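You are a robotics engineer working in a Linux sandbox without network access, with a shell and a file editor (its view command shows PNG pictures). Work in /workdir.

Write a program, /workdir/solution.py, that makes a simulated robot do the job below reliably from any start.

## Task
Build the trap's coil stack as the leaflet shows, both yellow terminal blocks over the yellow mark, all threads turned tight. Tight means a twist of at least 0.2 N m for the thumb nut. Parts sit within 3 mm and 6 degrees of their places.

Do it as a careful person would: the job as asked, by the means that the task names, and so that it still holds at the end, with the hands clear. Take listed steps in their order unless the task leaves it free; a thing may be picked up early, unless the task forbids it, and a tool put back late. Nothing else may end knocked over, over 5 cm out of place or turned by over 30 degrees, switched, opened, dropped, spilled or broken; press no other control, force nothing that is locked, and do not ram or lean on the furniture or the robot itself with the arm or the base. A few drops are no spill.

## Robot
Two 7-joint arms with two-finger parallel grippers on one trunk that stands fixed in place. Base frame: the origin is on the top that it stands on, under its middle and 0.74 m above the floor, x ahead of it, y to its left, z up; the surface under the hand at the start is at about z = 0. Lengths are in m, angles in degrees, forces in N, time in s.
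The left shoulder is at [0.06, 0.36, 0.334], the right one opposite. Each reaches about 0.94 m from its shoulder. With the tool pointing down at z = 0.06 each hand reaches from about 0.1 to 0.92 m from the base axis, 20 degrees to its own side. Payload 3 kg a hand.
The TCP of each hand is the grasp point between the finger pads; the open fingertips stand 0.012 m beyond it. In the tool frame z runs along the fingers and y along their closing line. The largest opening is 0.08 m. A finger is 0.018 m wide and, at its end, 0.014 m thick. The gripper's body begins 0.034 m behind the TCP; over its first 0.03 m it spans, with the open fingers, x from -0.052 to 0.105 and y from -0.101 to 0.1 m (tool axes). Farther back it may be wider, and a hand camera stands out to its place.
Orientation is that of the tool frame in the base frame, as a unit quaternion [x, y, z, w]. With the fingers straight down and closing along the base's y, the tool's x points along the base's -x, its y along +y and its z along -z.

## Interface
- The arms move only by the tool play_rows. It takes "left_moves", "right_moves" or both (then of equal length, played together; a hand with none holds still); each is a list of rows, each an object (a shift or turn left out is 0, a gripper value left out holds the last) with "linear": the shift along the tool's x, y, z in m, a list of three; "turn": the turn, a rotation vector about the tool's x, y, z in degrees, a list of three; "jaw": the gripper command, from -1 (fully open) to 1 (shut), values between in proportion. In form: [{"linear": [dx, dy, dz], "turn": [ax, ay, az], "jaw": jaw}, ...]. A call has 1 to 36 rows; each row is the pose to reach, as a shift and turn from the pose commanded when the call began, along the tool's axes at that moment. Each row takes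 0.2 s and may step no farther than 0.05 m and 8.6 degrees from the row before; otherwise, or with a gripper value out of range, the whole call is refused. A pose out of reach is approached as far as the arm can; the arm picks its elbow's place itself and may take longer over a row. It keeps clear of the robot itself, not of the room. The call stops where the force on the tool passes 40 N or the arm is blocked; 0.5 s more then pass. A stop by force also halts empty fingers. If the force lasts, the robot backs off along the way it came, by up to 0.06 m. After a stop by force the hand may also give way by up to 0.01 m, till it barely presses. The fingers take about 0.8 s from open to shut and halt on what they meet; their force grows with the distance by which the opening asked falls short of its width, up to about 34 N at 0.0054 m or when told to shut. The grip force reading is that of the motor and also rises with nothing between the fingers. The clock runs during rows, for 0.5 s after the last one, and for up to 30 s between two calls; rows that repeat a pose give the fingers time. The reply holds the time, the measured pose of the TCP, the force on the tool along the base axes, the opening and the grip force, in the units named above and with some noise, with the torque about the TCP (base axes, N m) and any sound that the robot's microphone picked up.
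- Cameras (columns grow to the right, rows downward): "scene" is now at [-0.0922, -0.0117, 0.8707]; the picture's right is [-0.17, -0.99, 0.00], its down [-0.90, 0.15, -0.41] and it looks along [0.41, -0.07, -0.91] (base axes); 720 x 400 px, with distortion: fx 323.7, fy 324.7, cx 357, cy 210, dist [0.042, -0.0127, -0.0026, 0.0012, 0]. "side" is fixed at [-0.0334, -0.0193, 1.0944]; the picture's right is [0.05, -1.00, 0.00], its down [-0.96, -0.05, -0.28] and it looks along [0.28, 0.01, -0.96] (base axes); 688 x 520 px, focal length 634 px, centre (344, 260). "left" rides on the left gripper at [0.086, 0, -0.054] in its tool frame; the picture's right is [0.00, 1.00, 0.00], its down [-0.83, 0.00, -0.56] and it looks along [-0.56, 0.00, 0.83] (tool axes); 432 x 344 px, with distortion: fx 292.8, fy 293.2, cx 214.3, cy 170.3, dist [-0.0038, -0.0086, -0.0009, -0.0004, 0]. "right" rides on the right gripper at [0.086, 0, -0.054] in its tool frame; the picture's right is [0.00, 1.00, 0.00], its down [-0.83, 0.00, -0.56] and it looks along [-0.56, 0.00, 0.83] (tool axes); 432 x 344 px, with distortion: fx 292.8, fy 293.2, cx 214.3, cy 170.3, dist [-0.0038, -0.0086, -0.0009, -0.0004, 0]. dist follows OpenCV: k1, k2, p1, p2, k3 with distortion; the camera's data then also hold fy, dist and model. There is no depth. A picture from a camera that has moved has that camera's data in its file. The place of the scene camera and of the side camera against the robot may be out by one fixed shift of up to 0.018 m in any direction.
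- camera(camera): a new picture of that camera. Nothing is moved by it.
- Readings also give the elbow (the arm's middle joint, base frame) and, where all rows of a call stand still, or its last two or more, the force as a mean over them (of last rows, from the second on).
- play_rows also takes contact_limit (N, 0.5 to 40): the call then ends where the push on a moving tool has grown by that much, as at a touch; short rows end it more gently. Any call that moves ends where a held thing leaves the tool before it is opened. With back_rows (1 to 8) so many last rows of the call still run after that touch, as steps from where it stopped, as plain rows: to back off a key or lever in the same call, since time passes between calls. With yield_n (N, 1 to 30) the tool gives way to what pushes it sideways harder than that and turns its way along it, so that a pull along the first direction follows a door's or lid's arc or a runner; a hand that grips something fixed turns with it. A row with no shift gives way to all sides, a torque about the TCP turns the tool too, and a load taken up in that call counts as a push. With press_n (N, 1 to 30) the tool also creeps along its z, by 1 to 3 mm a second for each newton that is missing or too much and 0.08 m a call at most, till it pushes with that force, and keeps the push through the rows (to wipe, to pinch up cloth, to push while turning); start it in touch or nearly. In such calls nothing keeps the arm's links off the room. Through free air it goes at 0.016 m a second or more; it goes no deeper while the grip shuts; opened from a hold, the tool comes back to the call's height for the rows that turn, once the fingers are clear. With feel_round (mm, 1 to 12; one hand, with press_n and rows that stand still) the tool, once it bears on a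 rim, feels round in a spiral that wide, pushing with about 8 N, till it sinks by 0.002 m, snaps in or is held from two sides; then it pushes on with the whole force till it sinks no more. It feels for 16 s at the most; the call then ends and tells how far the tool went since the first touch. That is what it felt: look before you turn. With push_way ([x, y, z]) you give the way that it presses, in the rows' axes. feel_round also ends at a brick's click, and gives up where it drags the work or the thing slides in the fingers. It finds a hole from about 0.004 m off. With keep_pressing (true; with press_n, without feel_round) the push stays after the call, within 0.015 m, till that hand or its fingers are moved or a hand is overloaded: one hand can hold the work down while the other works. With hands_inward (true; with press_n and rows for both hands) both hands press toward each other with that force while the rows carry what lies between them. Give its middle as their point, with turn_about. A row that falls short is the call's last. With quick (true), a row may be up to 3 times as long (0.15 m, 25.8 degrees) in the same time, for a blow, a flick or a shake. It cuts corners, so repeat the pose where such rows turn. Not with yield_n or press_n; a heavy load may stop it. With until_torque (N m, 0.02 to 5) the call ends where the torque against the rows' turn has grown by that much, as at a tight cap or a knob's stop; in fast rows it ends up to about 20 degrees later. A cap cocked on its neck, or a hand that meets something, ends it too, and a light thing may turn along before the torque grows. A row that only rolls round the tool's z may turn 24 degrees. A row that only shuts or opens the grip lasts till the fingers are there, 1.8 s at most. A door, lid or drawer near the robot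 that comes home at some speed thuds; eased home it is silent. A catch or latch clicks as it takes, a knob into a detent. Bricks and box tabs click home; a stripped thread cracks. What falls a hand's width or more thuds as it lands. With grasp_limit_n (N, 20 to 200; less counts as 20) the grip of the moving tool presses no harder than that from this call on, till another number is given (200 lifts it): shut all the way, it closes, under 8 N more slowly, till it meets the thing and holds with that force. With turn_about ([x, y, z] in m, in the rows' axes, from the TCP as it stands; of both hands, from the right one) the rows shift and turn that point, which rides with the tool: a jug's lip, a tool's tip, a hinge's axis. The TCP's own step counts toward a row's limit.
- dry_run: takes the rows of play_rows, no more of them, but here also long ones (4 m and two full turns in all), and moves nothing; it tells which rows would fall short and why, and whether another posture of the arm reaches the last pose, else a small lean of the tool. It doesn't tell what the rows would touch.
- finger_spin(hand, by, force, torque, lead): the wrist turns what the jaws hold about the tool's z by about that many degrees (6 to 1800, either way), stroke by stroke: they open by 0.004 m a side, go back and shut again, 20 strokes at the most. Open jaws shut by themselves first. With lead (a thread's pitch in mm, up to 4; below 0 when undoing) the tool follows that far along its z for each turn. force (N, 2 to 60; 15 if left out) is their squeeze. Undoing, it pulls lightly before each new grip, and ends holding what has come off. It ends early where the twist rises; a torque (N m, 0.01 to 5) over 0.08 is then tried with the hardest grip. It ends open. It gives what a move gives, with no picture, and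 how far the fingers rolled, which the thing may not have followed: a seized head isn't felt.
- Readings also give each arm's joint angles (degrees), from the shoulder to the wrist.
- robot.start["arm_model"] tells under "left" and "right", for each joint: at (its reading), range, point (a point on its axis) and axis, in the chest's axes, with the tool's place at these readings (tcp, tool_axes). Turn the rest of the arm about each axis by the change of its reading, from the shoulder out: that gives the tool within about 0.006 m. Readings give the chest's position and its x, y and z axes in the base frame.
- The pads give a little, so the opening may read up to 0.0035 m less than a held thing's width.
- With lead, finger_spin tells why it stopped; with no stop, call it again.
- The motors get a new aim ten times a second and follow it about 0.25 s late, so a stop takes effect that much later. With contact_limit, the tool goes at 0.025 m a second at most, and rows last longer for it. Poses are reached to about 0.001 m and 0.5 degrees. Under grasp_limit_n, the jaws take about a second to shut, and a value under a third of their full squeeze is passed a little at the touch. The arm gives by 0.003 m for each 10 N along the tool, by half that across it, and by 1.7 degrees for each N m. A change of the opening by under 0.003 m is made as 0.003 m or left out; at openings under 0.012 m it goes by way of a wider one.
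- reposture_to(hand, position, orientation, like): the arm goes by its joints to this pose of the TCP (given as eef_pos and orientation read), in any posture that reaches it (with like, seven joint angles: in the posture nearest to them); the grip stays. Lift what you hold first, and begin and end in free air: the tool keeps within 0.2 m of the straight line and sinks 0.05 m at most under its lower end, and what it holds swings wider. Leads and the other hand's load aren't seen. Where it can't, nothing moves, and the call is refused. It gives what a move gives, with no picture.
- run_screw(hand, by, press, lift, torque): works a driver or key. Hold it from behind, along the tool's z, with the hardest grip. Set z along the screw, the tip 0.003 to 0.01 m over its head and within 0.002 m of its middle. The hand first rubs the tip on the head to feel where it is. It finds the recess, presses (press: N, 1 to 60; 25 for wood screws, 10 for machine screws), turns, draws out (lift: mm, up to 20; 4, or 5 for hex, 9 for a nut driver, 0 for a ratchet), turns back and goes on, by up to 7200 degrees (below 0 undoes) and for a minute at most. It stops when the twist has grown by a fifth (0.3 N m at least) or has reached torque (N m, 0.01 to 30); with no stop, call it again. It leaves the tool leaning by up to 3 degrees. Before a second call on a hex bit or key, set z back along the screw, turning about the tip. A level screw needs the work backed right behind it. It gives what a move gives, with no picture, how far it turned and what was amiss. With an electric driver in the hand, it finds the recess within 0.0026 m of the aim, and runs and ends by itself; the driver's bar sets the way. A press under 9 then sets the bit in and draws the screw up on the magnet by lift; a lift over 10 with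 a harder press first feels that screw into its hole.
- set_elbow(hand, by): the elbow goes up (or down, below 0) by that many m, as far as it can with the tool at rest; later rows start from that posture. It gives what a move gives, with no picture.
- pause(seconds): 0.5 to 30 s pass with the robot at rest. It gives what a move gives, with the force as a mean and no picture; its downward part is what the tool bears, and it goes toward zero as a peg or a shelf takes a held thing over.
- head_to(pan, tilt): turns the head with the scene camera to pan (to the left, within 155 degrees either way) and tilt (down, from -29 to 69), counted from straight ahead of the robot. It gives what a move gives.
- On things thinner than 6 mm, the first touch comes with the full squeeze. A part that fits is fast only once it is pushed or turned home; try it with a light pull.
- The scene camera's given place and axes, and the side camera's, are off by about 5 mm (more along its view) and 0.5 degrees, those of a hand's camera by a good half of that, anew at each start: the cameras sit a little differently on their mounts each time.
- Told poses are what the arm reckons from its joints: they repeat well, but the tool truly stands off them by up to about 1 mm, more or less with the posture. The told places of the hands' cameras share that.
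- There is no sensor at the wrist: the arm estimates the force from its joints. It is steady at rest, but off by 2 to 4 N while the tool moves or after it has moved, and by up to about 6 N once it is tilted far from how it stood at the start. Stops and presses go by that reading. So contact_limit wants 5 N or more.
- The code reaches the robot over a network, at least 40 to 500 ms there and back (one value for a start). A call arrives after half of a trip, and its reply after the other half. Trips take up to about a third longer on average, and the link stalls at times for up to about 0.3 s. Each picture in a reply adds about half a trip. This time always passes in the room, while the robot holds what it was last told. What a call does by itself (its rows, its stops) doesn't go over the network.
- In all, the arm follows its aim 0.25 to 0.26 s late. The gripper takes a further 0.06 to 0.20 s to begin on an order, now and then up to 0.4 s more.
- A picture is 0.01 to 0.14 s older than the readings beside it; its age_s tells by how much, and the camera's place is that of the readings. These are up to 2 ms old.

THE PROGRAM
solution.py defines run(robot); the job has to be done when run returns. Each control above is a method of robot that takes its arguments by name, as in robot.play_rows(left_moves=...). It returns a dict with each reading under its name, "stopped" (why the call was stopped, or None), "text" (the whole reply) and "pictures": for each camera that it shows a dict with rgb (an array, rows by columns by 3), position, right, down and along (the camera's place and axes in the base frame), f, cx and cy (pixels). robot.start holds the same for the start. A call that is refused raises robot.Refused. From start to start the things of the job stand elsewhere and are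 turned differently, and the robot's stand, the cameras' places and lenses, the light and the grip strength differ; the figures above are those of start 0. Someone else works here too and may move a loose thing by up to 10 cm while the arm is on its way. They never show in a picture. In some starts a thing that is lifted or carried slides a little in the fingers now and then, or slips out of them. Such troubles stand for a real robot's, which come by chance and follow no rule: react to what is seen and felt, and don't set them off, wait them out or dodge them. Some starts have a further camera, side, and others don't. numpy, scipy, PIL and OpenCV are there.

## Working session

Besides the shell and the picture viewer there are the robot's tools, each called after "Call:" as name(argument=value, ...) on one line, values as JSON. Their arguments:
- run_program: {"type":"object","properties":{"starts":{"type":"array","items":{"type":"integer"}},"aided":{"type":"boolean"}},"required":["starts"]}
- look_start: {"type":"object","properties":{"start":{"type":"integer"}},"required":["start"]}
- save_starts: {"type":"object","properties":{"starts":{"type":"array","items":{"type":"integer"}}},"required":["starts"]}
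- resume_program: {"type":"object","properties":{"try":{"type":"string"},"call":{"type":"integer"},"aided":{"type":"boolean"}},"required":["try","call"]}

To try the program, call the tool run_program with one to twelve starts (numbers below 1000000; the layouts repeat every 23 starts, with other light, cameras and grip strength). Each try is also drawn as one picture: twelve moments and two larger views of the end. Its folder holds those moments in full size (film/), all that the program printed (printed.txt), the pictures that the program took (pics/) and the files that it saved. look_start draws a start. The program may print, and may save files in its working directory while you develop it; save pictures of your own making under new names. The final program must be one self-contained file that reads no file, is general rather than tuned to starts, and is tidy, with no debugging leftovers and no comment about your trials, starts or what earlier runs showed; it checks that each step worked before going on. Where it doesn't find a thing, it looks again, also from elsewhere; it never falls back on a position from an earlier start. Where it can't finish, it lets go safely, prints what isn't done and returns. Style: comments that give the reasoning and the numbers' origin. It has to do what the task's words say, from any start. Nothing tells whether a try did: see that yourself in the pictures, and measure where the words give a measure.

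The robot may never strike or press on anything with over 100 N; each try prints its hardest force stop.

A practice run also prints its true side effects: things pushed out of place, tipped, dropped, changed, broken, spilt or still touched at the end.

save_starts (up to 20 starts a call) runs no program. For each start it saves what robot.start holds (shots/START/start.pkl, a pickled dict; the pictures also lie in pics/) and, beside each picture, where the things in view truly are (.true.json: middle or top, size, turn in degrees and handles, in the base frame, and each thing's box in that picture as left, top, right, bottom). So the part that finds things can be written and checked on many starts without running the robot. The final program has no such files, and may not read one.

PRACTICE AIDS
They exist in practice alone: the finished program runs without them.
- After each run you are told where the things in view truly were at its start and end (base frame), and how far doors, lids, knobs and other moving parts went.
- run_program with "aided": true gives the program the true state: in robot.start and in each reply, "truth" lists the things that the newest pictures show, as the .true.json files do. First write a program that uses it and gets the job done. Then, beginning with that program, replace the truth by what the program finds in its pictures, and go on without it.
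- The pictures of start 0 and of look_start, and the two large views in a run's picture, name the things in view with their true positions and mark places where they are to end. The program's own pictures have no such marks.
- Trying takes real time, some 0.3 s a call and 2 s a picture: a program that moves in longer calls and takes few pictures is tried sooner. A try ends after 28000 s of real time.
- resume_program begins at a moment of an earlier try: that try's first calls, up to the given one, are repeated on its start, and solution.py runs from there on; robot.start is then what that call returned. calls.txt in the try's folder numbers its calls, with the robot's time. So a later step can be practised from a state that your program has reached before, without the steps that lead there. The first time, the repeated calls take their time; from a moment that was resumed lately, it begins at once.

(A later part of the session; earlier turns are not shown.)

Call:
run_program(starts=[0,1,3,10,11,13,4,7,16,17,18,19])

```text
start 0: the program ran to its end; ended at 5522 s after 751 calls; force stops 1, the hardest at 40 N; side effects: none; picture: runs/023_start0/film.png
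truly, at the start (base frame, m): red coil middle [0.19, 0.079, 0.011], turned 177.0 degrees; blue coil middle [0.46, -0.211, 0.011], turned -102.0 degrees; cell cradle middle [0.396, 0.139, 0.008], turned -87.0 degrees; glass cell middle [0.329, 0.37, 0.011], turned 140.0 degrees; clamp plate middle [0.18, -0.159, 0.01], turned -74.0 degrees; spacer sleeve middle [0.113, 0.217, 0.014], turned 60.0 degrees; spacer sleeve middle [0.184, 0.161, 0.014], turned -23.0 degrees; spacer sleeve middle [0.452, 0.248, 0.014], turned -130.0 degrees; spacer sleeve middle [0.247, 0.258, 0.014], turned -50.0 degrees; thumb nut middle [0.361, -0.48, 0.008], turned -22.0 degrees; thumb nut middle [0.318, -0.237, 0.008], turned 8.0 degrees; thumb nut middle [0.503, -0.369, 0.008], turned -6.0 degrees; thumb nut middle [0.372, -0.331, 0.008], turned 15.0 degrees; leaflet middle [0.661, -0.055, 0.133], turned -89.0 degrees
truly, at the end (base frame, m): red coil middle [0.351, -0.051, 0.025], turned -90.0 degrees; blue coil middle [0.351, -0.05, 0.08], turned -90.0 degrees; cell cradle middle [0.35, -0.051, 0.044], turned -90.0 degrees; glass cell middle [0.35, -0.05, 0.052], turned -90.0 degrees; clamp plate middle [0.351, -0.051, 0.1], turned -90.0 degrees; spacer sleeve middle [0.314, -0.097, 0.055], turned 136.0 degrees; spacer sleeve middle [0.386, -0.002, 0.055], turned -67.0 degrees; spacer sleeve middle [0.386, -0.096, 0.055], turned -100.0 degrees; spacer sleeve middle [0.314, -0.002, 0.055], turned -50.0 degrees; thumb nut middle [0.361, -0.48, 0.008], turned -22.0 degrees; thumb nut middle [0.386, -0.097, 0.103], turned -53.0 degrees; thumb nut middle [0.386, -0.003, 0.103], turned 159.0 degrees; thumb nut middle [0.314, -0.003, 0.103], turned -50.0 degrees
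FORCED DROP of red coil step 0 at base [ 90. -59. 135.]
Trying again: forced slip.
Trying again: the red coil slipped out of the fingers.
Trying again: the cell cradle slipped out of the fingers.
FORCED DROP of glass cell step 2 at base [ 64.  20. 146.]
Trying again: forced slip.
Trying again: the glass cell is not where it was.
Trying again: the thumb nut slipped out of the fingers.
Trying again: the thumb nut is not where it was.
Trying again: the thumb nut slipped out of the fingers.
Trying again: a nut did not come tight.
Trying again: a nut did not come tight.
Trying again: a nut did not come tight.
Trying again: a nut did not come tight.
Trying again: a nut did not come tight.
Trying again: a nut did not come tight.
Trying again: a nut did not come tight.
Trying again: a nut did not come tight.
Trying again: a nut did not come tight.
Trying again: a nut did not come tight.
Trying again: a nut did not come tight.
Trying again: a nut did not come tight.
Trying again: a nut did not come tight.
Giving up: the thumb nut could not be put on.
Not put on: thumb nut, thumb nut.
end t=5522 real=10114

start 1: the program ran to its end; ended at 354 s after 124 calls; force stops 0; side effects: none; picture: runs/023_start1/film.png
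truly, at the start (base frame, m): red coil middle [0.378, 0.259, 0.011], turned -27.0 degrees; blue coil middle [0.502, -0.258, 0.011], turned 85.0 degrees; cell cradle middle [0.151, 0.054, 0.008], turned -107.0 degrees; glass cell middle [0.49, 0.412, 0.011], turned -120.0 degrees; clamp plate middle [0.17, -0.167, 0.01], turned 20.0 degrees; spacer sleeve middle [0.507, 0.17, 0.014], turned -79.0 degrees; spacer sleeve middle [0.275, 0.322, 0.014], turned 120.0 degrees; spacer sleeve middle [0.298, 0.389, 0.014], turned -172.0 degrees; spacer sleeve middle [0.359, 0.486, 0.014], turned -129.0 degrees; thumb nut middle [0.299, -0.074, 0.008], turned 156.0 degrees; thumb nut middle [0.342, -0.307, 0.008], turned 14.0 degrees; thumb nut middle [0.172, -0.343, 0.008], turned 174.0 degrees; thumb nut middle [0.384, -0.378, 0.008], turned -140.0 degrees; leaflet middle [0.644, 0.046, 0.133], turned -94.0 degrees; ruler middle [0.7, 0.5, 0.002], turned -86.0 degrees
truly, at the end (base frame, m): red coil middle [0.349, 0.05, 0.025], turned -90.0 degrees; blue coil middle [0.502, -0.258, 0.011], turned 85.0 degrees; cell cradle middle [0.35, 0.05, 0.044], turned -90.0 degrees; glass cell middle [0.331, -0.073, 0.018], turned 73.0 degrees; clamp plate middle [0.17, -0.167, 0.01], turned 20.0 degrees; spacer sleeve middle [0.507, 0.17, 0.014], turned -79.0 degrees; spacer sleeve middle [0.275, 0.322, 0.014], turned 120.0 degrees; spacer sleeve middle [0.298, 0.389, 0.014], turned -172.0 degrees; spacer sleeve middle [0.359, 0.486, 0.014], turned -129.0 degrees; thumb nut middle [0.299, -0.074, 0.008], turned 156.0 degrees; thumb nut middle [0.342, -0.307, 0.008], turned 14.0 degrees; thumb nut middle [0.172, -0.343, 0.008], turned 174.0 degrees; thumb nut middle [0.384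, -0.378, 0.008], turned -140.0 degrees
Trying again: the jaws shut to 0 mm, which is not a glass cell.
Trying again: the glass cell is not where it was.
FORCED DROP of glass cell step 2 at base [ 64. -33. 139.]
Trying again: forced slip.
Trying again: the glass cell is not where it was.
Trying again: neither arm can reach the glass cell.
Trying again: the glass cell needs another grip.
Trying again: the glass cell needs another grip.
Trying again: the glass cell is not where it was.
Trying again: the glass cell is not where it was.
Trying again: neither arm can reach the glass cell.
Trying again: neither arm can reach the glass cell.
Trying again: neither arm can reach the glass cell.
Trying again: neither arm can reach the glass cell.
Trying again: neither arm can reach the glass cell.
Trying again: neither arm can reach the glass cell.
Giving up: the glass cell could not be put on.
Not put on: glass cell, spacer sleeve, spacer sleeve, spacer sleeve, spacer sleeve, blue coil, clamp plate, thumb nut, thumb nut, thumb nut, thumb nut.
end t=354 real=686

start 3: the program ran to its end; ended at 3927 s after 708 calls; force stops 1, the hardest at 49 N; side effects: wj cradle was dropped, not set down; wj red coil was dropped, not set down; wj clamp was dropped, not set down; picture: runs/023_start3/film.png
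truly, at the start (base frame, m): red coil middle [0.22, 0.214, 0.011], turned 135.0 degrees; blue coil middle [0.373, -0.353, 0.011], turned -23.0 degrees; cell cradle middle [0.43, 0.123, 0.008], turned 98.0 degrees; glass cell middle [0.068, 0.222, 0.011], turned 153.0 degrees; clamp plate middle [0.209, -0.295, 0.01], turned 72.0 degrees; spacer sleeve middle [0.341, 0.275, 0.014], turned 153.0 degrees; spacer sleeve middle [0.288, 0.077, 0.014], turned -115.0 degrees; spacer sleeve middle [0.147, -0.07, 0.014], turned 102.0 degrees; spacer sleeve middle [0.213, 0.078, 0.014], turned -124.0 degrees; thumb nut middle [0.493, -0.406, 0.008], turned 37.0 degrees; thumb nut middle [0.202, -0.511, 0.008], turned 61.0 degrees; thumb nut middle [0.266, -0.457, 0.008], turned -122.0 degrees; thumb nut middle [0.432, -0.233, 0.008], turned 157.0 degrees; leaflet middle [0.61, -0.107, 0.133], turned -88.0 degrees; ruler middle [0.65, 0.35, 0.002], turned -86.0 degrees
truly, at the end (base frame, m): red coil middle [0.3, -0.099, 0.025], turned -90.0 degrees; blue coil middle [0.301, -0.1, 0.08], turned -90.0 degrees; cell cradle middle [0.301, -0.101, 0.044], turned 90.0 degrees; glass cell middle [0.3, -0.101, 0.052], turned 90.0 degrees; clamp plate middle [0.299, -0.1, 0.1], turned 90.0 degrees; spacer sleeve middle [0.264, -0.146, 0.055], turned 48.0 degrees; spacer sleeve middle [0.264, -0.053, 0.055], turned -125.0 degrees; spacer sleeve middle [0.336, -0.147, 0.055], turned 101.0 degrees; spacer sleeve middle [0.336, -0.053, 0.055], turned -124.0 degrees; thumb nut middle [0.264, -0.053, 0.103], turned 134.0 degrees; thumb nut middle [0.336, -0.053, 0.103], turned 4.0 degrees; thumb nut middle [0.191, -0.462, 0.008], turned -126.0 degrees; thumb nut middle [0.336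, -0.147, 0.103], turned 96.0 degrees
FORCED DROP of red coil step 0 at base [ 50. 109. 138.]
Trying again: forced slip.
Trying again: the red coil is not where it was.
Trying again: the fingers met something over the red coil.
FORCED DROP of cell cradle step 1 at base [107.  79. 129.]
Trying again: forced slip.
Trying again: the glass cell is not where it was.
FORCED DROP of spacer sleeve step 5 at base [ 18. -43. 145.]
Trying again: forced slip.
Trying again: the spacer sleeve is not where it was.
Trying again: the spacer sleeve is not where it was.
Trying again: neither arm can reach the spacer sleeve.
FORCED DROP of spacer sleeve step 6 at base [ 13. -94. 135.]
Trying again: forced slip.
FORCED DROP of clamp plate step 8 at base [113.  25. 144.]
Trying again: forced slip.
Trying again: the clamp plate is not where it was.
Trying again: the clamp plate is not where it was.
Trying again: the jaws shut to 0 mm, which is not a thumb nut.
Trying again: the thumb nut slipped out of the fingers.
Trying again: the thumb nut cannot be made out in the fingers.
Trying again: the thumb nut is not where it was.
Trying again: the thumb nut is not where it was.
Trying again: a nut did not come tight.
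Trying again: a nut did not come tight.
Trying again: the thumb nut is not where it was.
Trying again: the thumb nut is not where it was.
Trying again: a nut did not come tight.
Trying again: the thumb nut is not where it was.
Trying again: a nut did not come tight.
Trying again: a nut did not come tight.
Trying again: a nut did not come tight.
Trying again: a nut did not come tight.
Giving up: the thumb nut could not be put on.
Not put on: thumb nut, thumb nut.
end t=3926 real=6598

start 10: the program ran to its end; ended at 1126 s after 311 calls; force stops 0; side effects: none; picture: runs/023_start10/film.png
truly, at the start (base frame, m): red coil middle [0.251, 0.322, 0.011], turned 125.0 degrees; blue coil middle [0.187, 0.099, 0.011], turned -73.0 degrees; cell cradle middle [0.415, 0.417, 0.008], turned -16.0 degrees; glass cell middle [0.358, 0.544, 0.011], turned -179.0 degrees; clamp plate middle [0.057, -0.192, 0.01], turned -166.0 degrees; spacer sleeve middle [0.44, 0.662, 0.014], turned 129.0 degrees; spacer sleeve middle [0.255, 0.5, 0.014], turned 118.0 degrees; spacer sleeve middle [0.458, 0.323, 0.014], turned -150.0 degrees; spacer sleeve middle [0.425, 0.542, 0.014], turned -151.0 degrees; thumb nut middle [0.41, 0.021, 0.008], turned 10.0 degrees; thumb nut middle [0.385, -0.098, 0.008], turned -12.0 degrees; thumb nut middle [0.418, -0.178, 0.008], turned -139.0 degrees; thumb nut middle [0.549, -0.193, 0.008], turned 132.0 degrees; leaflet middle [0.624, 0.183, 0.133], turned -87.0 degrees
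truly, at the end (base frame, m): red coil middle [0.351, 0.151, 0.025], turned -90.0 degrees; blue coil middle [0.35, 0.15, 0.08], turned -90.0 degrees; cell cradle middle [0.35, 0.149, 0.044], turned -90.0 degrees; glass cell middle [0.35, 0.15, 0.052], turned 90.0 degrees; clamp plate middle [0.35, 0.15, 0.1], turned 90.0 degrees; spacer sleeve middle [0.314, 0.198, 0.055], turned 98.0 degrees; spacer sleeve middle [0.314, 0.103, 0.055], turned 57.0 degrees; spacer sleeve middle [0.386, 0.198, 0.055], turned -145.0 degrees; spacer sleeve middle [0.386, 0.103, 0.055], turned 164.0 degrees; thumb nut middle [0.314, 0.103, 0.103], turned -57.0 degrees; thumb nut middle [0.386, 0.103, 0.103], turned -57.0 degrees; thumb nut middle [0.386, 0.197, 0.103], turned -50.0 degrees; thumb nut middle [0.314, 0.197, 0.103], turned 180.0 degrees
FORCED DROP of cell cradle step 1 at base [125.  50. 128.]
Trying again: forced slip.
FORCED DROP of spacer sleeve step 3 at base [107.  71. 131.]
Trying again: forced slip.
The stack is built and its four nuts are tight.
end t=1126 real=1797

start 11: the program ran to its end; ended at 1565 s after 418 calls; force stops 0; side effects: none; picture: runs/023_start11/film.png
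truly, at the start (base frame, m): red coil middle [0.075, 0.186, 0.011], turned 141.0 degrees; blue coil middle [0.342, -0.374, 0.011], turned -41.0 degrees; cell cradle middle [0.409, 0.226, 0.008], turned -57.0 degrees; glass cell middle [0.287, 0.38, 0.011], turned -144.0 degrees; clamp plate middle [0.162, 0.023, 0.01], turned 2.0 degrees; spacer sleeve middle [0.457, 0.006, 0.014], turned -43.0 degrees; spacer sleeve middle [0.301, 0.128, 0.014], turned 58.0 degrees; spacer sleeve middle [0.32, 0.083, 0.014], turned 87.0 degrees; spacer sleeve middle [0.256, 0.105, 0.014], turned -148.0 degrees; thumb nut middle [0.178, -0.134, 0.008], turned -33.0 degrees; thumb nut middle [0.218, -0.528, 0.008], turned 38.0 degrees; thumb nut middle [0.167, -0.369, 0.008], turned 101.0 degrees; thumb nut middle [0.327, -0.208, 0.008], turned 152.0 degrees; leaflet middle [0.624, -0.022, 0.133], turned -94.0 degrees; ruler middle [0.7, 0.4, 0.002], turned -86.0 degrees
truly, at the end (base frame, m): red coil middle [0.35, -0.05, 0.025], turned -91.0 degrees; blue coil middle [0.35, -0.05, 0.08], turned -91.0 degrees; cell cradle middle [0.349, -0.051, 0.044], turned -90.0 degrees; glass cell middle [0.35, -0.05, 0.052], turned 90.0 degrees; clamp plate middle [0.35, -0.051, 0.1], turned 90.0 degrees; spacer sleeve middle [0.386, -0.004, 0.055], turned -63.0 degrees; spacer sleeve middle [0.314, -0.003, 0.055], turned 51.0 degrees; spacer sleeve middle [0.386, -0.097, 0.055], turned 82.0 degrees; spacer sleeve middle [0.314, -0.097, 0.055], turned -141.0 degrees; thumb nut middle [0.386, -0.097, 0.103], turned -17.0 degrees; thumb nut middle [0.314, -0.097, 0.103], turned -101.0 degrees; thumb nut middle [0.386, -0.003, 0.103], turned 105.0 degrees; thumb nut middle [0.314, -0.003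, 0.103], turned 158.0 degrees
Trying again: the jaws shut to 0 mm, which is not a glass cell.
FORCED DROP of glass cell step 2 at base [-27. -58. 142.]
Trying again: forced slip.
FORCED DROP of blue coil step 7 at base [-95.  71. 135.]
Trying again: forced slip.
Trying again: the thumb nut needs another grip.
The stack is built and its four nuts are tight.
end t=1565 real=2519

start 13: the program ran to its end; ended at 631 s after 257 calls; force stops 0; side effects: none; picture: runs/023_start13/film.png
truly, at the start (base frame, m): red coil middle [0.099, 0.164, 0.011], turned 24.0 degrees; blue coil middle [0.477, -0.362, 0.011], turned -175.0 degrees; cell cradle middle [0.35, 0.193, 0.008], turned -99.0 degrees; glass cell middle [0.343, 0.362, 0.011], turned 53.0 degrees; clamp plate middle [0.133, -0.146, 0.01], turned 166.0 degrees; spacer sleeve middle [0.177, 0.48, 0.014], turned -56.0 degrees; spacer sleeve middle [0.23, 0.076, 0.014], turned 45.0 degrees; spacer sleeve middle [0.243, 0.006, 0.014], turned 13.0 degrees; spacer sleeve middle [0.514, 0.313, 0.014], turned 63.0 degrees; thumb nut middle [0.266, -0.263, 0.008], turned -142.0 degrees; thumb nut middle [0.337, -0.213, 0.008], turned -65.0 degrees; thumb nut middle [0.213, -0.333, 0.008], turned -68.0 degrees; thumb nut middle [0.346, -0.338, 0.008], turned -162.0 degrees; leaflet middle [0.58, -0.052, 0.133], turned -98.0 degrees; ruler middle [0.7, 0.4, 0.002], turned -86.0 degrees; tape measure middle [0.69, -0.58, 0.033], turned -70.0 degrees
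truly, at the end (base frame, m): red coil middle [0.349, -0.049, 0.025], turned -90.0 degrees; blue coil middle [0.349, -0.05, 0.08], turned -90.0 degrees; cell cradle middle [0.35, -0.05, 0.044], turned -90.0 degrees; glass cell middle [0.35, -0.049, 0.052], turned 90.0 degrees; clamp plate middle [0.452, -0.016, 0.019], turned -96.0 degrees; spacer sleeve middle [0.314, -0.097, 0.055], turned 127.0 degrees; spacer sleeve middle [0.386, -0.097, 0.055], turned 37.0 degrees; spacer sleeve middle [0.386, -0.004, 0.055], turned -7.0 degrees; spacer sleeve middle [0.313, -0.003, 0.055], turned -23.0 degrees; thumb nut middle [0.266, -0.263, 0.008], turned -142.0 degrees; thumb nut middle [0.337, -0.213, 0.008], turned -65.0 degrees; thumb nut middle [0.213, -0.333, 0.008], turned -68.0 degrees; thumb nut middle [0.346, -0.338, 0.008], turned -162.0 degrees
FORCED DROP of spacer sleeve step 4 at base [-68. -22. 133.]
Trying again: forced slip.
FORCED DROP of spacer sleeve step 6 at base [  2.  25. 137.]
Trying again: forced slip.
FORCED DROP of blue coil step 7 at base [  61. -108.  145.]
Trying again: forced slip.
FORCED DROP of clamp plate step 8 at base [-33. 109. 140.]
Trying again: forced slip.
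Trying again: neither arm can reach the clamp plate.
Trying again: neither arm can reach the clamp plate.
Trying again: neither arm can reach the clamp plate.
Trying again: neither arm can reach the clamp plate.
Trying again: neither arm can reach the clamp plate.
Trying again: neither arm can reach the clamp plate.
Trying again: neither arm can reach the clamp plate.
Trying again: neither arm can reach the clamp plate.
Trying again: neither arm can reach the clamp plate.
Trying again: neither arm can reach the clamp plate.
Trying again: neither arm can reach the clamp plate.
Trying again: neither arm can reach the clamp plate.
Trying again: neither arm can reach the clamp plate.
Trying again: neither arm can reach the clamp plate.
Giving up: the clamp plate could not be put on.
Not put on: clamp plate, thumb nut, thumb nut, thumb nut, thumb nut.
end t=630 real=1038

start 4: the program ran to its end; ended at 1317 s after 416 calls; force stops 0; side effects: none; picture: runs/023_start4/film.png
truly, at the start (base frame, m): red coil middle [0.141, -0.054, 0.011], turned -81.0 degrees; blue coil middle [0.422, -0.293, 0.011], turned -166.0 degrees; cell cradle middle [0.431, 0.172, 0.008], turned -171.0 degrees; glass cell middle [0.558, 0.279, 0.011], turned -158.0 degrees; clamp plate middle [0.529, -0.484, 0.01], turned -137.0 degrees; spacer sleeve middle [0.417, 0.084, 0.014], turned 32.0 degrees; spacer sleeve middle [0.369, 0.36, 0.014], turned 127.0 degrees; spacer sleeve middle [0.228, 0.366, 0.014], turned -21.0 degrees; spacer sleeve middle [0.291, 0.091, 0.014], turned -21.0 degrees; thumb nut middle [0.245, -0.211, 0.008], turned 1.0 degrees; thumb nut middle [0.282, -0.453, 0.008], turned -83.0 degrees; thumb nut middle [0.295, -0.199, 0.008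], turned 153.0 degrees; leaflet middle [0.64, -0.106, 0.133], turned -88.0 degrees; tape measure middle [0.69, -0.58, 0.033], turned -70.0 degrees; ruler middle [0.7, 0.4, 0.002], turned -86.0 degrees
truly, at the end (base frame, m): red coil middle [0.349, -0.05, 0.025], turned -90.0 degrees; blue coil middle [0.351, -0.05, 0.08], turned -90.0 degrees; cell cradle middle [0.35, -0.051, 0.044], turned 90.0 degrees; glass cell middle [0.35, -0.051, 0.052], turned 90.0 degrees; clamp plate middle [0.349, -0.049, 0.1], turned -90.0 degrees; spacer sleeve middle [0.314, -0.097, 0.055], turned -69.0 degrees; spacer sleeve middle [0.314, -0.003, 0.055], turned 8.0 degrees; spacer sleeve middle [0.386, -0.003, 0.055], turned -20.0 degrees; spacer sleeve middle [0.386, -0.097, 0.055], turned -8.0 degrees; thumb nut middle [0.386, -0.097, 0.103], turned 1.0 degrees; thumb nut middle [0.314, -0.003, 0.103], turned -81.0 degrees; thumb nut middle [0.386, -0.003, 0.103], turned -145.0 degrees; thumb nut middle [0.44, -0.082, 0.011], turned 94.0 degrees
FORCED DROP of red coil step 0 at base [-89. -63. 142.]
Trying again: forced slip.
FORCED DROP of cell cradle step 1 at base [-95.  81. 138.]
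Trying again: forced slip.
Trying again: the spacer sleeve is not where it was.
Trying again: the jaws shut to 0 mm, which is not a spacer sleeve.
FORCED DROP of clamp plate step 8 at base [-54. 114. 143.]
Trying again: forced slip.
FORCED DROP of thumb nut step 9 at base [ 65. 115. 146.]
Trying again: forced slip.
FORCED DROP of thumb nut step 11 at base [ 16.  83. 131.]
Trying again: forced slip.
Trying again: the thumb nut needs another grip.
Trying again: neither arm can reach the thumb nut.
Trying again: neither arm can reach the thumb nut.
Trying again: neither arm can reach the thumb nut.
Trying again: neither arm can reach the thumb nut.
Trying again: neither arm can reach the thumb nut.
Trying again: neither arm can reach the thumb nut.
Trying again: neither arm can reach the thumb nut.
Trying again: neither arm can reach the thumb nut.
Trying again: neither arm can reach the thumb nut.
Trying again: neither arm can reach the thumb nut.
Trying again: neither arm can reach the thumb nut.
Trying again: neither arm can reach the thumb nut.
Trying again: neither arm can reach the thumb nut.
Trying again: neither arm can reach the thumb nut.
Giving up: the thumb nut could not be put on.
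Not put on: thumb nut.
end t=1316 real=2092

start 7: the program ran to its end; ended at 5417 s after 716 calls; force stops 0; side effects: none; picture: runs/023_start7/film.png
truly, at the start (base frame, m): red coil middle [0.174, -0.062, 0.011], turned -150.0 degrees; blue coil middle [0.466, -0.512, 0.011], turned 137.0 degrees; cell cradle middle [0.433, 0.047, 0.008], turned -130.0 degrees; glass cell middle [0.145, 0.151, 0.011], turned -74.0 degrees; clamp plate middle [0.304, -0.334, 0.01], turned 27.0 degrees; spacer sleeve middle [0.247, 0.072, 0.014], turned -36.0 degrees; spacer sleeve middle [0.485, 0.268, 0.014], turned -126.0 degrees; spacer sleeve middle [0.266, 0.215, 0.014], turned 113.0 degrees; spacer sleeve middle [0.189, 0.263, 0.014], turned 142.0 degrees; thumb nut middle [0.301, -0.636, 0.008], turned -139.0 degrees; thumb nut middle [0.193, -0.269, 0.008], turned -6.0 degrees; thumb nut middle [0.188, -0.571, 0.008], turned -171.0 degrees; leaflet middle [0.634, -0.2, 0.133], turned -86.0 degrees
truly, at the end (base frame, m): red coil middle [0.35, -0.151, 0.025], turned -90.0 degrees; blue coil middle [0.349, -0.151, 0.08], turned -90.0 degrees; cell cradle middle [0.35, -0.149, 0.044], turned 90.0 degrees; glass cell middle [0.349, -0.148, 0.052], turned -90.0 degrees; clamp plate middle [0.349, -0.15, 0.1], turned 90.0 degrees; spacer sleeve middle [0.386, -0.197, 0.055], turned -67.0 degrees; spacer sleeve middle [0.314, -0.197, 0.055], turned 83.0 degrees; spacer sleeve middle [0.386, -0.103, 0.055], turned 113.0 degrees; spacer sleeve middle [0.314, -0.103, 0.055], turned 143.0 degrees; thumb nut middle [0.386, -0.197, 0.103], turned -9.0 degrees; thumb nut middle [0.314, -0.103, 0.103], turned 44.0 degrees; thumb nut middle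 [0.386, -0.103, 0.103], turned -13.0 degrees; thumb nut middle [0.188, -0.571, 0.008], turned -171.0 degrees
Trying again: the jaws shut to 0 mm, which is not a glass cell.
FORCED DROP of blue coil step 7 at base [-98. -93. 142.]
Trying again: forced slip.
Trying again: the thumb nut slipped out of the fingers.
Trying again: a nut did not come tight.
Trying again: a nut did not come tight.
Trying again: the thumb nut needs another grip.
Trying again: a nut did not come tight.
Trying again: a nut did not come tight.
Trying again: a nut did not come tight.
Trying again: a nut did not come tight.
Trying again: a nut did not come tight.
Trying again: a nut did not come tight.
Trying again: the thumb nut is not where it was.
Trying again: a nut did not come tight.
Trying again: a nut did not come tight.
Trying again: a nut did not come tight.
Trying again: a nut did not come tight.
Giving up: the thumb nut could not be put on.
Not put on: thumb nut, thumb nut.
end t=5417 real=9885

start 16: the program ran to its end; ended at 1274 s after 617 calls; force stops 0; side effects: wj glass cell was dropped, not set down; wj blue coil was dropped, not set down; wj cradle was dropped, not set down; picture: runs/023_start16/film.png
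truly, at the start (base frame, m): red coil middle [0.132, -0.164, 0.011], turned 138.0 degrees; blue coil middle [0.196, -0.464, 0.011], turned -33.0 degrees; cell cradle middle [0.413, 0.04, 0.008], turned 127.0 degrees; glass cell middle [0.165, 0.257, 0.011], turned -20.0 degrees; clamp plate middle [0.459, -0.566, 0.01], turned 146.0 degrees; spacer sleeve middle [0.486, 0.27, 0.014], turned -132.0 degrees; spacer sleeve middle [0.241, 0.362, 0.014], turned 56.0 degrees; spacer sleeve middle [0.278, 0.04, 0.014], turned 83.0 degrees; spacer sleeve middle [0.207, -0.007, 0.014], turned -132.0 degrees; thumb nut middle [0.284, -0.289, 0.008], turned -68.0 degrees; thumb nut middle [0.225, -0.586, 0.008], turned 44.0 degrees; thumb nut middle [0.482, -0.419, 0.008], turned 80.0 degrees; thumb nut middle [0.334, -0.349, 0.008], turned -128.0 degrees; leaflet middle [0.61, -0.092, 0.133], turned -91.0 degrees; ruler middle [0.7, 0.3, 0.002], turned -86.0 degrees
truly, at the end (base frame, m): red coil middle [0.35, -0.15, 0.025], turned -90.0 degrees; blue coil middle [0.349, -0.15, 0.08], turned -90.0 degrees; cell cradle middle [0.351, -0.151, 0.044], turned 90.0 degrees; glass cell middle [0.351, -0.15, 0.052], turned 90.0 degrees; clamp plate middle [0.449, 0.0, 0.01], turned -25.0 degrees; spacer sleeve middle [0.314, -0.197, 0.055], turned -164.0 degrees; spacer sleeve middle [0.315, -0.103, 0.055], turned 101.0 degrees; spacer sleeve middle [0.386, -0.103, 0.055], turned 37.0 degrees; spacer sleeve middle [0.386, -0.196, 0.055], turned -73.0 degrees; thumb nut middle [0.271, -0.337, 0.008], turned -162.0 degrees; thumb nut middle [0.225, -0.586, 0.008], turned 44.0 degrees; thumb nut middle [0.482, -0.419, 0.008], turned 80.0 degrees; thumb nut middle [0.334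, -0.349, 0.008], turned -128.0 degrees
FORCED DROP of red coil step 0 at base [ 91. -60. 143.]
Trying again: forced slip.
FORCED DROP of cell cradle step 1 at base [ 18. 133. 128.]
Trying again: forced slip.
FORCED DROP of glass cell step 2 at base [-58. -51. 140.]
Trying again: forced slip.
FORCED DROP of spacer sleeve step 3 at base [ 14.  91. 148.]
Trying again: forced slip.
Trying again: the spacer sleeve is not where it was.
Trying again: the spacer sleeve is not where it was.
Looking from elsewhere: no way was found for the left arm.
Looking from elsewhere: no way was found for the right arm.
Trying again: no way was found for the right arm.
Trying again: no way was found for the right arm.
FORCED DROP of blue coil step 7 at base [-39. 125. 146.]
Trying again: forced slip.
FORCED DROP of clamp plate step 8 at base [-99. -59. 148.]
Trying again: forced slip.
Trying again: the jaws shut to 0 mm, which is not a clamp plate.
Trying again: the jaws shut to 0 mm, which is not a clamp plate.
Trying again: the jaws shut to 0 mm, which is not a clamp plate.
Trying again: the jaws shut to 0 mm, which is not a clamp plate.
Trying again: the jaws shut to 0 mm, which is not a clamp plate.
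Trying again: the jaws shut to 0 mm, which is not a clamp plate.
Trying again: the jaws shut to 0 mm, which is not a clamp plate.
Trying again: the jaws shut to 0 mm, which is not a clamp plate.
Trying again: the jaws shut to 0 mm, which is not a clamp plate.
Trying again: the jaws shut to 0 mm, which is not a clamp plate.
Trying again: the jaws shut to 0 mm, which is not a clamp plate.
Trying again: the jaws shut to 0 mm, which is not a clamp plate.
Trying again: the jaws shut to 0 mm, which is not a clamp plate.
Trying again: the jaws shut to 0 mm, which is not a clamp plate.
Giving up: the clamp plate could not be put on.
Not put on: clamp plate, thumb nut, thumb nut, thumb nut, thumb nut.
end t=1274 real=1819

start 17: the program ran to its end; ended at 484 s after 224 calls; force stops 0; side effects: none; picture: runs/023_start17/film.png
truly, at the start (base frame, m): red coil middle [0.163, -0.04, 0.011], turned -133.0 degrees; blue coil middle [0.4, -0.15, 0.011], turned 67.0 degrees; cell cradle middle [0.337, 0.292, 0.008], turned 63.0 degrees; glass cell middle [0.361, 0.536, 0.011], turned 96.0 degrees; clamp plate middle [0.421, -0.311, 0.01], turned -94.0 degrees; spacer sleeve middle [0.248, 0.416, 0.014], turned -178.0 degrees; spacer sleeve middle [0.519, 0.448, 0.014], turned -77.0 degrees; spacer sleeve middle [0.483, 0.381, 0.014], turned 44.0 degrees; spacer sleeve middle [0.182, 0.441, 0.014], turned -15.0 degrees; thumb nut middle [0.39, -0.489, 0.008], turned 51.0 degrees; thumb nut middle [0.214, -0.198, 0.008], turned 103.0 degrees; thumb nut middle [0.29, -0.108, 0.008], turned -100.0 degrees; thumb nut middle [0.204, -0.273, 0.008], turned 61.0 degrees; leaflet middle [0.644, 0.03, 0.133], turned -95.0 degrees
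truly, at the end (base frame, m): red coil middle [0.351, 0.05, 0.025], turned -90.0 degrees; blue coil middle [0.4, -0.15, 0.011], turned 67.0 degrees; cell cradle middle [0.3, 0.293, 0.008], turned 152.0 degrees; glass cell middle [0.361, 0.536, 0.011], turned 96.0 degrees; clamp plate middle [0.421, -0.311, 0.01], turned -94.0 degrees; spacer sleeve middle [0.248, 0.416, 0.014], turned -178.0 degrees; spacer sleeve middle [0.519, 0.448, 0.014], turned -77.0 degrees; spacer sleeve middle [0.483, 0.381, 0.014], turned 44.0 degrees; spacer sleeve middle [0.182, 0.441, 0.014], turned -15.0 degrees; thumb nut middle [0.39, -0.489, 0.008], turned 51.0 degrees; thumb nut middle [0.214, -0.198, 0.008], turned 103.0 degrees; thumb nut middle [0.29, -0.108, 0.008], turned -100.0 degrees; thumb nut middle [0.204, -0.273, 0.008], turned 61.0 degrees
FORCED DROP of red coil step 0 at base [  -7. -107.  140.]
Trying again: forced slip.
FORCED DROP of cell cradle step 1 at base [-96.  47. 137.]
Trying again: forced slip.
Trying again: the jaws shut to 0 mm, which is not a cell cradle.
Trying again: the jaws shut to 0 mm, which is not a cell cradle.
Trying again: the jaws shut to 0 mm, which is not a cell cradle.
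Trying again: the jaws shut to 0 mm, which is not a cell cradle.
Trying again: the jaws shut to 0 mm, which is not a cell cradle.
Trying again: the jaws shut to 0 mm, which is not a cell cradle.
Trying again: the jaws shut to 0 mm, which is not a cell cradle.
Trying again: the jaws shut to 0 mm, which is not a cell cradle.
Trying again: the jaws shut to 0 mm, which is not a cell cradle.
Trying again: the jaws shut to 0 mm, which is not a cell cradle.
Trying again: the jaws shut to 0 mm, which is not a cell cradle.
Trying again: the jaws shut to 0 mm, which is not a cell cradle.
Trying again: the jaws shut to 0 mm, which is not a cell cradle.
Trying again: the jaws shut to 0 mm, which is not a cell cradle.
Giving up: the cell cradle could not be put on.
Not put on: cell cradle, glass cell, spacer sleeve, spacer sleeve, spacer sleeve, spacer sleeve, blue coil, clamp plate, thumb nut, thumb nut, thumb nut, thumb nut.
end t=484 real=802

start 18: the program ran to its end; ended at 600 s after 229 calls; force stops 0; side effects: none; picture: runs/023_start18/film.png
truly, at the start (base frame, m): red coil middle [0.382, 0.058, 0.011], turned -12.0 degrees; blue coil middle [0.556, -0.498, 0.011], turned -103.0 degrees; cell cradle middle [0.508, 0.229, 0.008], turned 3.0 degrees; glass cell middle [0.106, 0.229, 0.011], turned 120.0 degrees; clamp plate middle [0.235, -0.323, 0.01], turned -58.0 degrees; spacer sleeve middle [0.391, 0.228, 0.014], turned 155.0 degrees; spacer sleeve middle [0.179, 0.026, 0.014], turned -159.0 degrees; spacer sleeve middle [0.258, 0.173, 0.014], turned -89.0 degrees; spacer sleeve middle [0.487, -0.013, 0.014], turned -66.0 degrees; thumb nut middle [0.48, -0.383, 0.008], turned -144.0 degrees; thumb nut middle [0.349, -0.476,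 0.008], turned 65.0 degrees; thumb nut middle [0.393, -0.383, 0.008], turned 1.0 degrees; leaflet middle [0.66, -0.132, 0.133], turned -91.0 degrees; ruler middle [0.7, 0.3, 0.002], turned -86.0 degrees; tape measure middle [0.69, -0.68, 0.033], turned -70.0 degrees
truly, at the end (base frame, m): red coil middle [0.35, -0.15, 0.025], turned -90.0 degrees; blue coil middle [0.556, -0.498, 0.011], turned -103.0 degrees; cell cradle middle [0.351, -0.149, 0.044], turned -90.0 degrees; glass cell middle [0.351, -0.149, 0.052], turned 90.0 degrees; clamp plate middle [0.235, -0.323, 0.01], turned -58.0 degrees; spacer sleeve middle [0.387, -0.103, 0.055], turned 156.0 degrees; spacer sleeve middle [0.321, -0.135, 0.055], turned 159.0 degrees; spacer sleeve middle [0.386, -0.197, 0.055], turned -103.0 degrees; spacer sleeve middle [0.315, -0.103, 0.055], turned -96.0 degrees; thumb nut middle [0.48, -0.383, 0.008], turned -144.0 degrees; thumb nut middle [0.349, -0.476, 0.008], turned 65.0 degrees; thumb nut middle [0.393, -0.383, 0.008], turned 1.0 degrees
FORCED DROP of spacer sleeve step 4 at base [-95.  80. 131.]
Trying again: forced slip.
Trying again: the spacer sleeve is not where it was.
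FORCED DROP of spacer sleeve step 6 at base [-14. -30. 135.]
Trying again: forced slip.
Trying again: the spacer sleeve is not where it was.
Trying again: the spacer sleeve is not where it was.
Trying again: the spacer sleeve is not where it was.
Trying again: the spacer sleeve is not where it was.
Trying again: the spacer sleeve is not where it was.
Trying again: neither arm can reach the spacer sleeve.
Trying again: neither arm can reach the spacer sleeve.
Trying again: the spacer sleeve is not where it was.
Trying again: the spacer sleeve is not where it was.
Trying again: neither arm can reach the spacer sleeve.
Trying again: the spacer sleeve is not where it was.
Trying again: the spacer sleeve is not where it was.
Trying again: neither arm can reach the spacer sleeve.
Giving up: the spacer sleeve could not be put on.
Not put on: spacer sleeve, blue coil, clamp plate, thumb nut, thumb nut, thumb nut, thumb nut.
end t=600 real=1024

start 19: the program ran to its end; ended at 1355 s after 407 calls; force stops 0; side effects: wj blue coil was dropped, not set down; wj clamp was dropped, not set down; wj cradle was dropped, not set down; picture: runs/023_start19/film.png
truly, at the start (base frame, m): red coil middle [0.116, 0.176, 0.011], turned -7.0 degrees; blue coil middle [0.351, -0.205, 0.011], turned -108.0 degrees; cell cradle middle [0.416, 0.174, 0.008], turned -97.0 degrees; glass cell middle [0.381, 0.304, 0.011], turned -46.0 degrees; clamp plate middle [0.138, -0.062, 0.01], turned -104.0 degrees; spacer sleeve middle [0.26, 0.234, 0.014], turned 18.0 degrees; spacer sleeve middle [0.292, 0.305, 0.014], turned -74.0 degrees; spacer sleeve middle [0.222, 0.467, 0.014], turned -39.0 degrees; spacer sleeve middle [0.333, 0.161, 0.014], turned -85.0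 degrees; thumb nut middle [0.014, -0.103, 0.008], turned -81.0 degrees; thumb nut middle [0.4, -0.33, 0.008], turned -160.0 degrees; thumb nut middle [0.23, -0.398, 0.008], turned 58.0 degrees; thumb nut middle [0.486, -0.292, 0.008], turned 179.0 degrees; leaflet middle [0.597, -0.016, 0.133], turned -91.0 degrees; ruler middle [0.65, 0.45, 0.002], turned -86.0 degrees
truly, at the end (base frame, m): red coil middle [0.301, 0.0, 0.025], turned -90.0 degrees; blue coil middle [0.3, 0.0, 0.08], turned -90.0 degrees; cell cradle middle [0.3, 0.001, 0.044], turned -90.0 degrees; glass cell middle [0.301, 0.001, 0.052], turned -89.0 degrees; clamp plate middle [0.3, 0.0, 0.1], turned 90.0 degrees; spacer sleeve middle [0.336, 0.047, 0.055], turned -27.0 degrees; spacer sleeve middle [0.264, 0.047, 0.055], turned -157.0 degrees; spacer sleeve middle [0.264, -0.047, 0.055], turned -97.0 degrees; spacer sleeve middle [0.336, -0.047, 0.055], turned -82.0 degrees; thumb nut middle [0.264, -0.047, 0.103], turned -42.0 degrees; thumb nut middle [0.336, -0.047, 0.103], turned -118.0 degrees; thumb nut middle [0.336, 0.047, 0.103], turned 106.0 degrees; thumb nut middle [0.264, 0.047, 0.103], turned -166.0 degrees
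Trying again: the red coil is not where it was.
FORCED DROP of cell cradle step 1 at base [-82.  91. 142.]
Trying again: forced slip.
FORCED DROP of spacer sleeve step 4 at base [-88. -18. 134.]
Trying again: forced slip.
Trying again: the spacer sleeve is not where it was.
FORCED DROP of spacer sleeve step 5 at base [-95.   6. 128.]
Trying again: forced slip.
FORCED DROP of blue coil step 7 at base [-127.  -11.  135.]
Trying again: forced slip.
FORCED DROP of clamp plate step 8 at base [134. -17. 131.]
Trying again: forced slip.
Trying again: the thumb nut slipped out of the fingers.
The stack is built and its four nuts are tight.
end t=1355 real=2165
```

```bash
cd /workdir/runs; for s in 7 0 3; do echo == $s; n=$(grep -n "did not come tight" 023_start$s/log.txt | head -1 | cut -d: -f1); sed -n "$((n-62)),$((n+14))p" 023_start$s/log.txt | grep -v "route\|refine check_base" | awk 'NR<=30 || !/finger|play_r/' | cut -c1-215 | sed -E 's/^\[ *([0-9]+)\.[0-9]\|[^]]*\]/\1/'; done | head -130
```

```text
== 7
848 #286 play_r r {'contact_limit': 7} p=[ 442.8 -519.9   18. ] F=[-4.0, -1.7, 3.5] gap=23.4/36.1   row 12: TOUCH
849 #287 play_r r  p=[ 442.8 -519.9   17.9] F=[-4.0, -1.7, 3.3] gap=40.5/0.0   
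851 #288 play_r r  p=[ 474.8 -520.1   80.3] F=[-2.8, -1.5, -0.1] gap=40.5/0.2   
851   choose_pick (0.6s) right thumb nut at [ 440. -520.] tilt 0  cost 1.79
854 #289 repost r  p=[ 440.4 -520.1   86. ] F=[2.1, 0.4, 0.8] gap=40.5/0.1 dq=2.4 q=[ 24.  12. -42. 153.  25.  20. -41.]  
854 #290 camera right
854   note (0.1s) nut 439.6,-520.0,0 m0.85
856 #291 play_r r  p=[ 439.9 -519.4   51. ] F=[-1.2, 0.2, 1.3] gap=40.5/0.2   
859 #292 play_r r {'contact_limit': 7} p=[ 440.  -519.6   15.6] F=[-1.2, -2.4, 0.9] gap=40.5/0.0   
860 #293 play_r r {'grasp_limit_n': 200} p=[ 439.8 -519.6   15.6] F=[-1.7, -1.3, 1.3] gap=23.6/35.3   
861 #294 play_r r  p=[ 439.3 -519.5   85.7] F=[0.9, -0.2, -1.1] gap=23.6/36.0   
861   choose_entry (0.3s) cost 2.37 turn 135 drop 0.0
864 #295 repost r  p=[ 447.2 -208.4  119.5] F=[-1.5, 4.4, 1.8] gap=0.0/25.1 dq=14.7 q=[ 47.  -1.  -9. 154.  -0.  28.  -6.]  stopped: the held thing left the tool
864 PRINT Trying again: the thumb nut slipped out of the fingers.
865 #296 play_r r  p=[ 447.9 -210.5  119.3] F=[0.6, -0.7, -0.1] gap=30.0/0.1   
866 #297 play_r r  p=[ 447.4 -211.3  157.6] F=[0.8, -2.1, 1.1] gap=30.0/0.0   
869 #298 repost r  p=[ 491.3 -207.9  186.6] F=[-2.1, -1.1, -0.2] gap=30.0/0.1 dq=0.3 q=[ 13.  10.   4. 126.   7.  68.  13.]  
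869 #299 camera right
869   note (3.3s) nut 460.0,-314.8,-0 m0.53
869   choose_pick (1.0s) right thumb nut at [ 459.96 -314.81] tilt 0  cost 1.25
874 #300 play_r r  p=[ 491.2 -207.9  186.6] F=[-2.1, -1.2, -0.3] gap=40.1/0.1   
877 #301 repost r  p=[ 460.4 -314.4   85.8] F=[1.5, -0.4, 0.8] gap=40.1/0.1 dq=2.6 q=[-45.  12.  46. 154. -27.  19.  41.]  
877 #302 camera right
877   note (1.2s) nut 457.5,-315.2,-0 m0.57
880 #303 play_r r  p=[ 457.3 -315.1   50.8] F=[0.6, 0.2, 1.3] gap=40.1/0.1   
883 #304 play_r r {'contact_limit': 7} p=[ 457.6 -314.8   16.5] F=[0.0, 0.1, 1.3] gap=40.1/0.2   
884 #305 play_r r {'grasp_limit_n': 200} p=[ 457.6 -314.8   16.5] F=[-0.2, -0.1, 1.4] gap=24.3/36.1   
885 #306 play_r r  p=[ 457.4 -314.8   85.7] F=[1.2, -0.2, 0.1] gap=24.3/35.8   
885   choose_entry (0.3s) cost 2.43 turn 150 drop 0.0
887 #307 repost r  p=[ 457.7 -315.   166.2] F=[1.5, -2.8, -0.8] gap=24.3/35.4 dq=2.3 q=[-45. -12.  54. 155.  18.  33.   9.]  
890 #308 repost r  p=[ 386.  -102.6  143.6] F=[0.1, -0.7, 0.7] gap=24.3/35.6 dq=3.3 q=[  5.  -2.  33. 154.   2.  28.  -8.]  
890 #309 camera right
890   grip thumb nut [-0.01  0.22  1.32 -0.02 -0.15 -0.  ] share~0.69
1409 PRINT Trying again: a nut did not come tight.
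1412 #338 repost r  p=[353.1 -81.9 187.4] F=[-0.1, 0.6, 1.1] gap=40.5/0.1 dq=0.8 q=[ 35. -10.   9. 155.   3.  35.  72.]  
1412 #339 camera right
1412   note (4.1s) nut(s0 z96) 382.6,-100.6,0 m0.59; nut(s90 z14) 304.4,-188.0,-3 m0.25
1412   choose_pick (0.5s) right thumb nut at [ 382.56 -100.63] tilt 0  cost 1.99
1418 #340 repost r  p=[ 382.4 -100.6  181.9] F=[0.5, 0.2, 0.6] gap=40.5/0.0 dq=3.6 q=[ 30.  -8.   9. 153.   2.  35.  52.]  
1418 #341 camera right
1418   note (4.2s) nut(s0 z96) 382.8,-101.5,0 m0.54
== 0
922   note (0.1s) 
922 PRINT Trying again: the thumb nut is not where it was.
922   choose_pick (1.1s) right thumb nut at [ 504.92 -370.89] tilt 0  cost 1.64
925 #292 play_r r  p=[ 294.6 -360.   629.2] F=[1.2, 1.0, 1.0] gap=39.9/0.0   
928 #293 repost l  p=[523.4  91.  424.3] F=[-0.7, -2.9, -0.3] gap=40.9/0.1 dq=1.7 q=[ 21.  -3.  13. 109. -13.  78. -79.]  
931 #294 repost l  p=[294.6 360.6 628.3] F=[-0.4, -2.2, 0.1] gap=40.9/0.1 dq=0.2 q=[  0. -47.   0. 114.   0. 113.   0.]  
934 #295 repost r  p=[ 504.6 -371.1   86. ] F=[0.8, 0.2, 2.6] gap=39.9/0.0 dq=0.3 q=[ 26.  14. -24. 147.  16.  21. -43.]  
934 #296 camera right
934   note (0.2s) nut 503.3,-368.8,-0 m0.80
936 #297 play_r r  p=[ 503.5 -369.    50.8] F=[1.8, 1.0, 1.6] gap=39.9/0.0   
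939 #298 play_r r {'contact_limit': 7} p=[ 503.5 -368.3   16. ] F=[1.6, 0.5, 0.8] gap=39.9/0.0   
940 #299 play_r r {'grasp_limit_n': 200} p=[ 503.5 -368.2   16. ] F=[1.5, 0.5, 0.7] gap=24.8/34.1   
942 #300 play_r r  p=[ 503.4 -368.5   86. ] F=[1.5, -0.7, 0.6] gap=0.0/26.6   row 3: the held thing left the tool
942 PRINT Trying again: the thumb nut slipped out of the fingers.
943 #301 play_r r  p=[ 503.5 -368.5   85.9] F=[1.5, -0.8, 0.7] gap=30.0/0.1   
945 #302 repost r  p=[ 483.9 -402.   187.6] F=[1.0, 0.5, 0.0] gap=30.0/0.1 dq=1.0 q=[ -1.  -6.  -5. 151.  -1.  36. -65.]  
945 #303 camera right
945   note (3.9s) nut 350.4,-374.8,-0 m0.46
945   choose_pick (1.9s) left thumb nut at [ 350.37 -374.84] tilt 0  cost 1.97
954 #304 repost r  p=[ 294.5 -360.4  629. ] F=[0.9, 0.1, 0.8] gap=30.0/0.1 dq=0.2 q=[  0. -47.   0. 114.   0. 113.   0.]  
957 #305 repost l  p=[559.3  14.9 494.7] F=[-0.9, -1.1, -0.3] gap=40.9/0.1 dq=4.9 q=[32.  9.  5. 83. -5. 88.  6.]  
959 #306 repost l  p=[ 350.7 -375.2   86.3] F=[0.2, -1.4, -0.6] gap=40.9/0.1 dq=1.3 q=[ 64.  66.  10.  51. -10.  64.  12.]  
959 #307 camera left
959   note (3.5s) nut 348.2,-371.6,-0 m0.57; nut(s90 z0) 363.3,-469.5,22 m0.30
963 #308 play_r l  p=[ 348.7 -371.9   51.2] F=[-0.7, -1.3, 1.3] gap=40.9/0.2   
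966 #309 play_r l {'contact_limit': 7} p=[ 348.2 -371.5   15.7] F=[0.0, -2.2, 1.3] gap=40.9/0.1   
967 #310 play_r l {'grasp_limit_n': 200} p=[ 348.2 -371.6   16. ] F=[0.1, -2.3, 1.6] gap=24.8/34.7   
969 #311 play_r l  p=[ 348.2 -371.4   85.8] F=[0.0, -3.1, -1.6] gap=24.8/34.2   
969   choose_entry (0.3s) cost 2.46 turn 15 drop 0.0
970 #312 repost l  p=[ 348.9 -371.7  166.3] F=[1.7, -2.1, -1.2] gap=24.8/33.8 dq=0.3 q=[ 63.  58.  11.  54. -10.  69.  12.]  
973 #313 repost l  p=[386.9  -3.7 143.6] F=[0.5, -2.1, -0.9] gap=24.8/33.2 dq=1.8 q=[ 26.   9.  21. 140.  -6.  32. -83.]  
973 #314 camera left
973   grip thumb nut [ 0.01  0.62  1.32 -0.   -0.07 -0.  ] share~0.53
1451 PRINT Trying again: a nut did not come tight.
1455 #343 repost l  p=[418.7 -24.6 187.2] F=[-1.3, -2.6, -0.7] gap=40.3/0.0 dq=0.3 q=[  11.   10.   35.  131.   -9.   41. -156.]  
1455 #344 camera left
1455   note (3.7s) nut(s0 z92) 386.2,-2.9,0 m0.46
1455   choose_pick (0.6s) left thumb nut at [386.2   -2.92] tilt 15  cost 3.42
1466 #345 repost l  p=[379.4 -10.8 179.2] F=[1.3, -0.8, -0.7] gap=40.3/0.0 dq=3.5 q=[ 43.   5.   9. 137. -23.  43. -65.]  
1466 #346 camera left
1466   note (3.8s) nut(s0 z96) 387.3,-2.7,0 m0.47
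== 3
1291 #423 play_r r  p=[320.1  79.5  15.8] F=[-0.3, -0.1, -0.3] gap=40.0/0.1   
1293 #424 play_r r  p=[320.2  79.9  86.3] F=[1.5, 2.7, -1.0] gap=40.0/0.0   
1293   choose_pick (1.3s) right thumb nut at [320.  80.] tilt 0  cost 1.49
1296 #425 repost r  p=[319.6  80.4  85.6] F=[1.1, 3.3, -0.5] gap=40.0/0.1 dq=0.5 q=[ 33.  22.  24. 134. -20.  27. -62.]  
1296 #426 camera right
1296   note (1.2s) nut(s180 z-0) 317.5,82.6,180 m0.45
1296 PRINT Trying again: the thumb nut is not where it was.
1300 #427 repost r  p=[320.1  41.  187.7] F=[1.4, 3.5, -1.1] gap=40.0/0.1 dq=3.4 q=[ 28.   2.  29. 141.  -1.  38. -32.]  
1300 #428 camera right
1300   note (2.6s) nut 318.5,79.8,-0 m0.50
1300   choose_pick (1.2s) right thumb nut at [318.49  79.81] tilt 0  cost 1.18
1306 #429 repost r  p=[318.1  80.   86.2] F=[0.1, 0.3, -1.4] gap=40.0/0.0 dq=0.4 q=[ 62.  19.  -2. 135.   1.  25.  13.]  
1306 #430 camera right
1306   note (1.3s) nut(s180 z0) 317.9,82.6,180 m0.67
1306 PRINT Trying again: the thumb nut is not where it was.
1311 #431 repost r  p=[279.7  79.3 187.1] F=[0.1, 1.5, -3.3] gap=40.0/0.0 dq=4.7 q=[ 55.   3.   8. 138.  -1.  38.  64.]  
1311 #432 camera right
1311   note (3.6s) nut 315.6,82.0,-0 m0.56
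1311   choose_pick (1.2s) right thumb nut at [315.61  81.98] tilt 0  cost 1.31
1318 #433 repost r  p=[315.5  82.1  85.6] F=[-1.2, 1.0, -0.2] gap=40.0/0.1 dq=1.2 q=[ 79.  21. -17. 135.  14.  26.  95.]  
1318 #434 camera right
1318   note (1.8s) nut 315.7,84.5,-0 m0.64
1322 #435 play_r r  p=[316.1  85.1  51.1] F=[1.2, 2.6, 0.9] gap=40.0/0.0   
1325 #436 play_r r {'contact_limit': 7} p=[315.5  84.8  15.8] F=[2.0, 0.3, 0.9] gap=40.0/0.1   
1327 #437 play_r r {'grasp_limit_n': 200} p=[315.4  84.8  15.8] F=[1.9, 0.4, 1.0] gap=24.5/37.5   
1328 #438 play_r r  p=[315.2  84.   85.9] F=[-0.4, 1.1, -3.6] gap=24.5/37.4   
1328   choose_entry (0.3s) cost 2.68 turn 180 drop 0.0
1330 #439 repost r  p=[315.2  84.  165.6] F=[2.2, 1.6, -2.6] gap=24.5/38.4 dq=0.6 q=[ 80.   9. -20. 135.   5.  36. 101.]  
1333 #440 repost r  p=[336.2 -53.5 144.1] F=[1.5, 1.9, -1.1] gap=24.5/37.9 dq=0.5 q=[ 28.  -2.  20. 154.   1.  28.   2.]  
1333 #441 camera right
1333   grip thumb nut [-0.    0.45  0.75 -0.02 -0.11 -0.  ] share~0.45
1866 PRINT Trying again: a nut did not come tight.
1869 #472 repost r  p=[302.4 -32.9 187. ] F=[1.0, 0.1, -0.4] gap=40.3/0.0 dq=1.1 q=[ 40. -10.  14. 154.   4.  35.  80.]  
1869 #473 camera right
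1869   note (4.0s) nut(s1 z93) 333.6,-52.0,-0 m0.53
1869   choose_pick (0.7s) right thumb nut at [333.69 -52.08] tilt 15  cost 3.12
1882 #474 repost r  p=[339.8 -45.  180.1] F=[0.9, 2.0, -0.9] gap=40.3/0.0 dq=12.6 q=[ 26.   0.  22. 141.   0.  54.   3.]  
1882 #475 camera right
1882   note (3.6s) nut(s0 z92) 335.0,-53.4,0 m0.50
```

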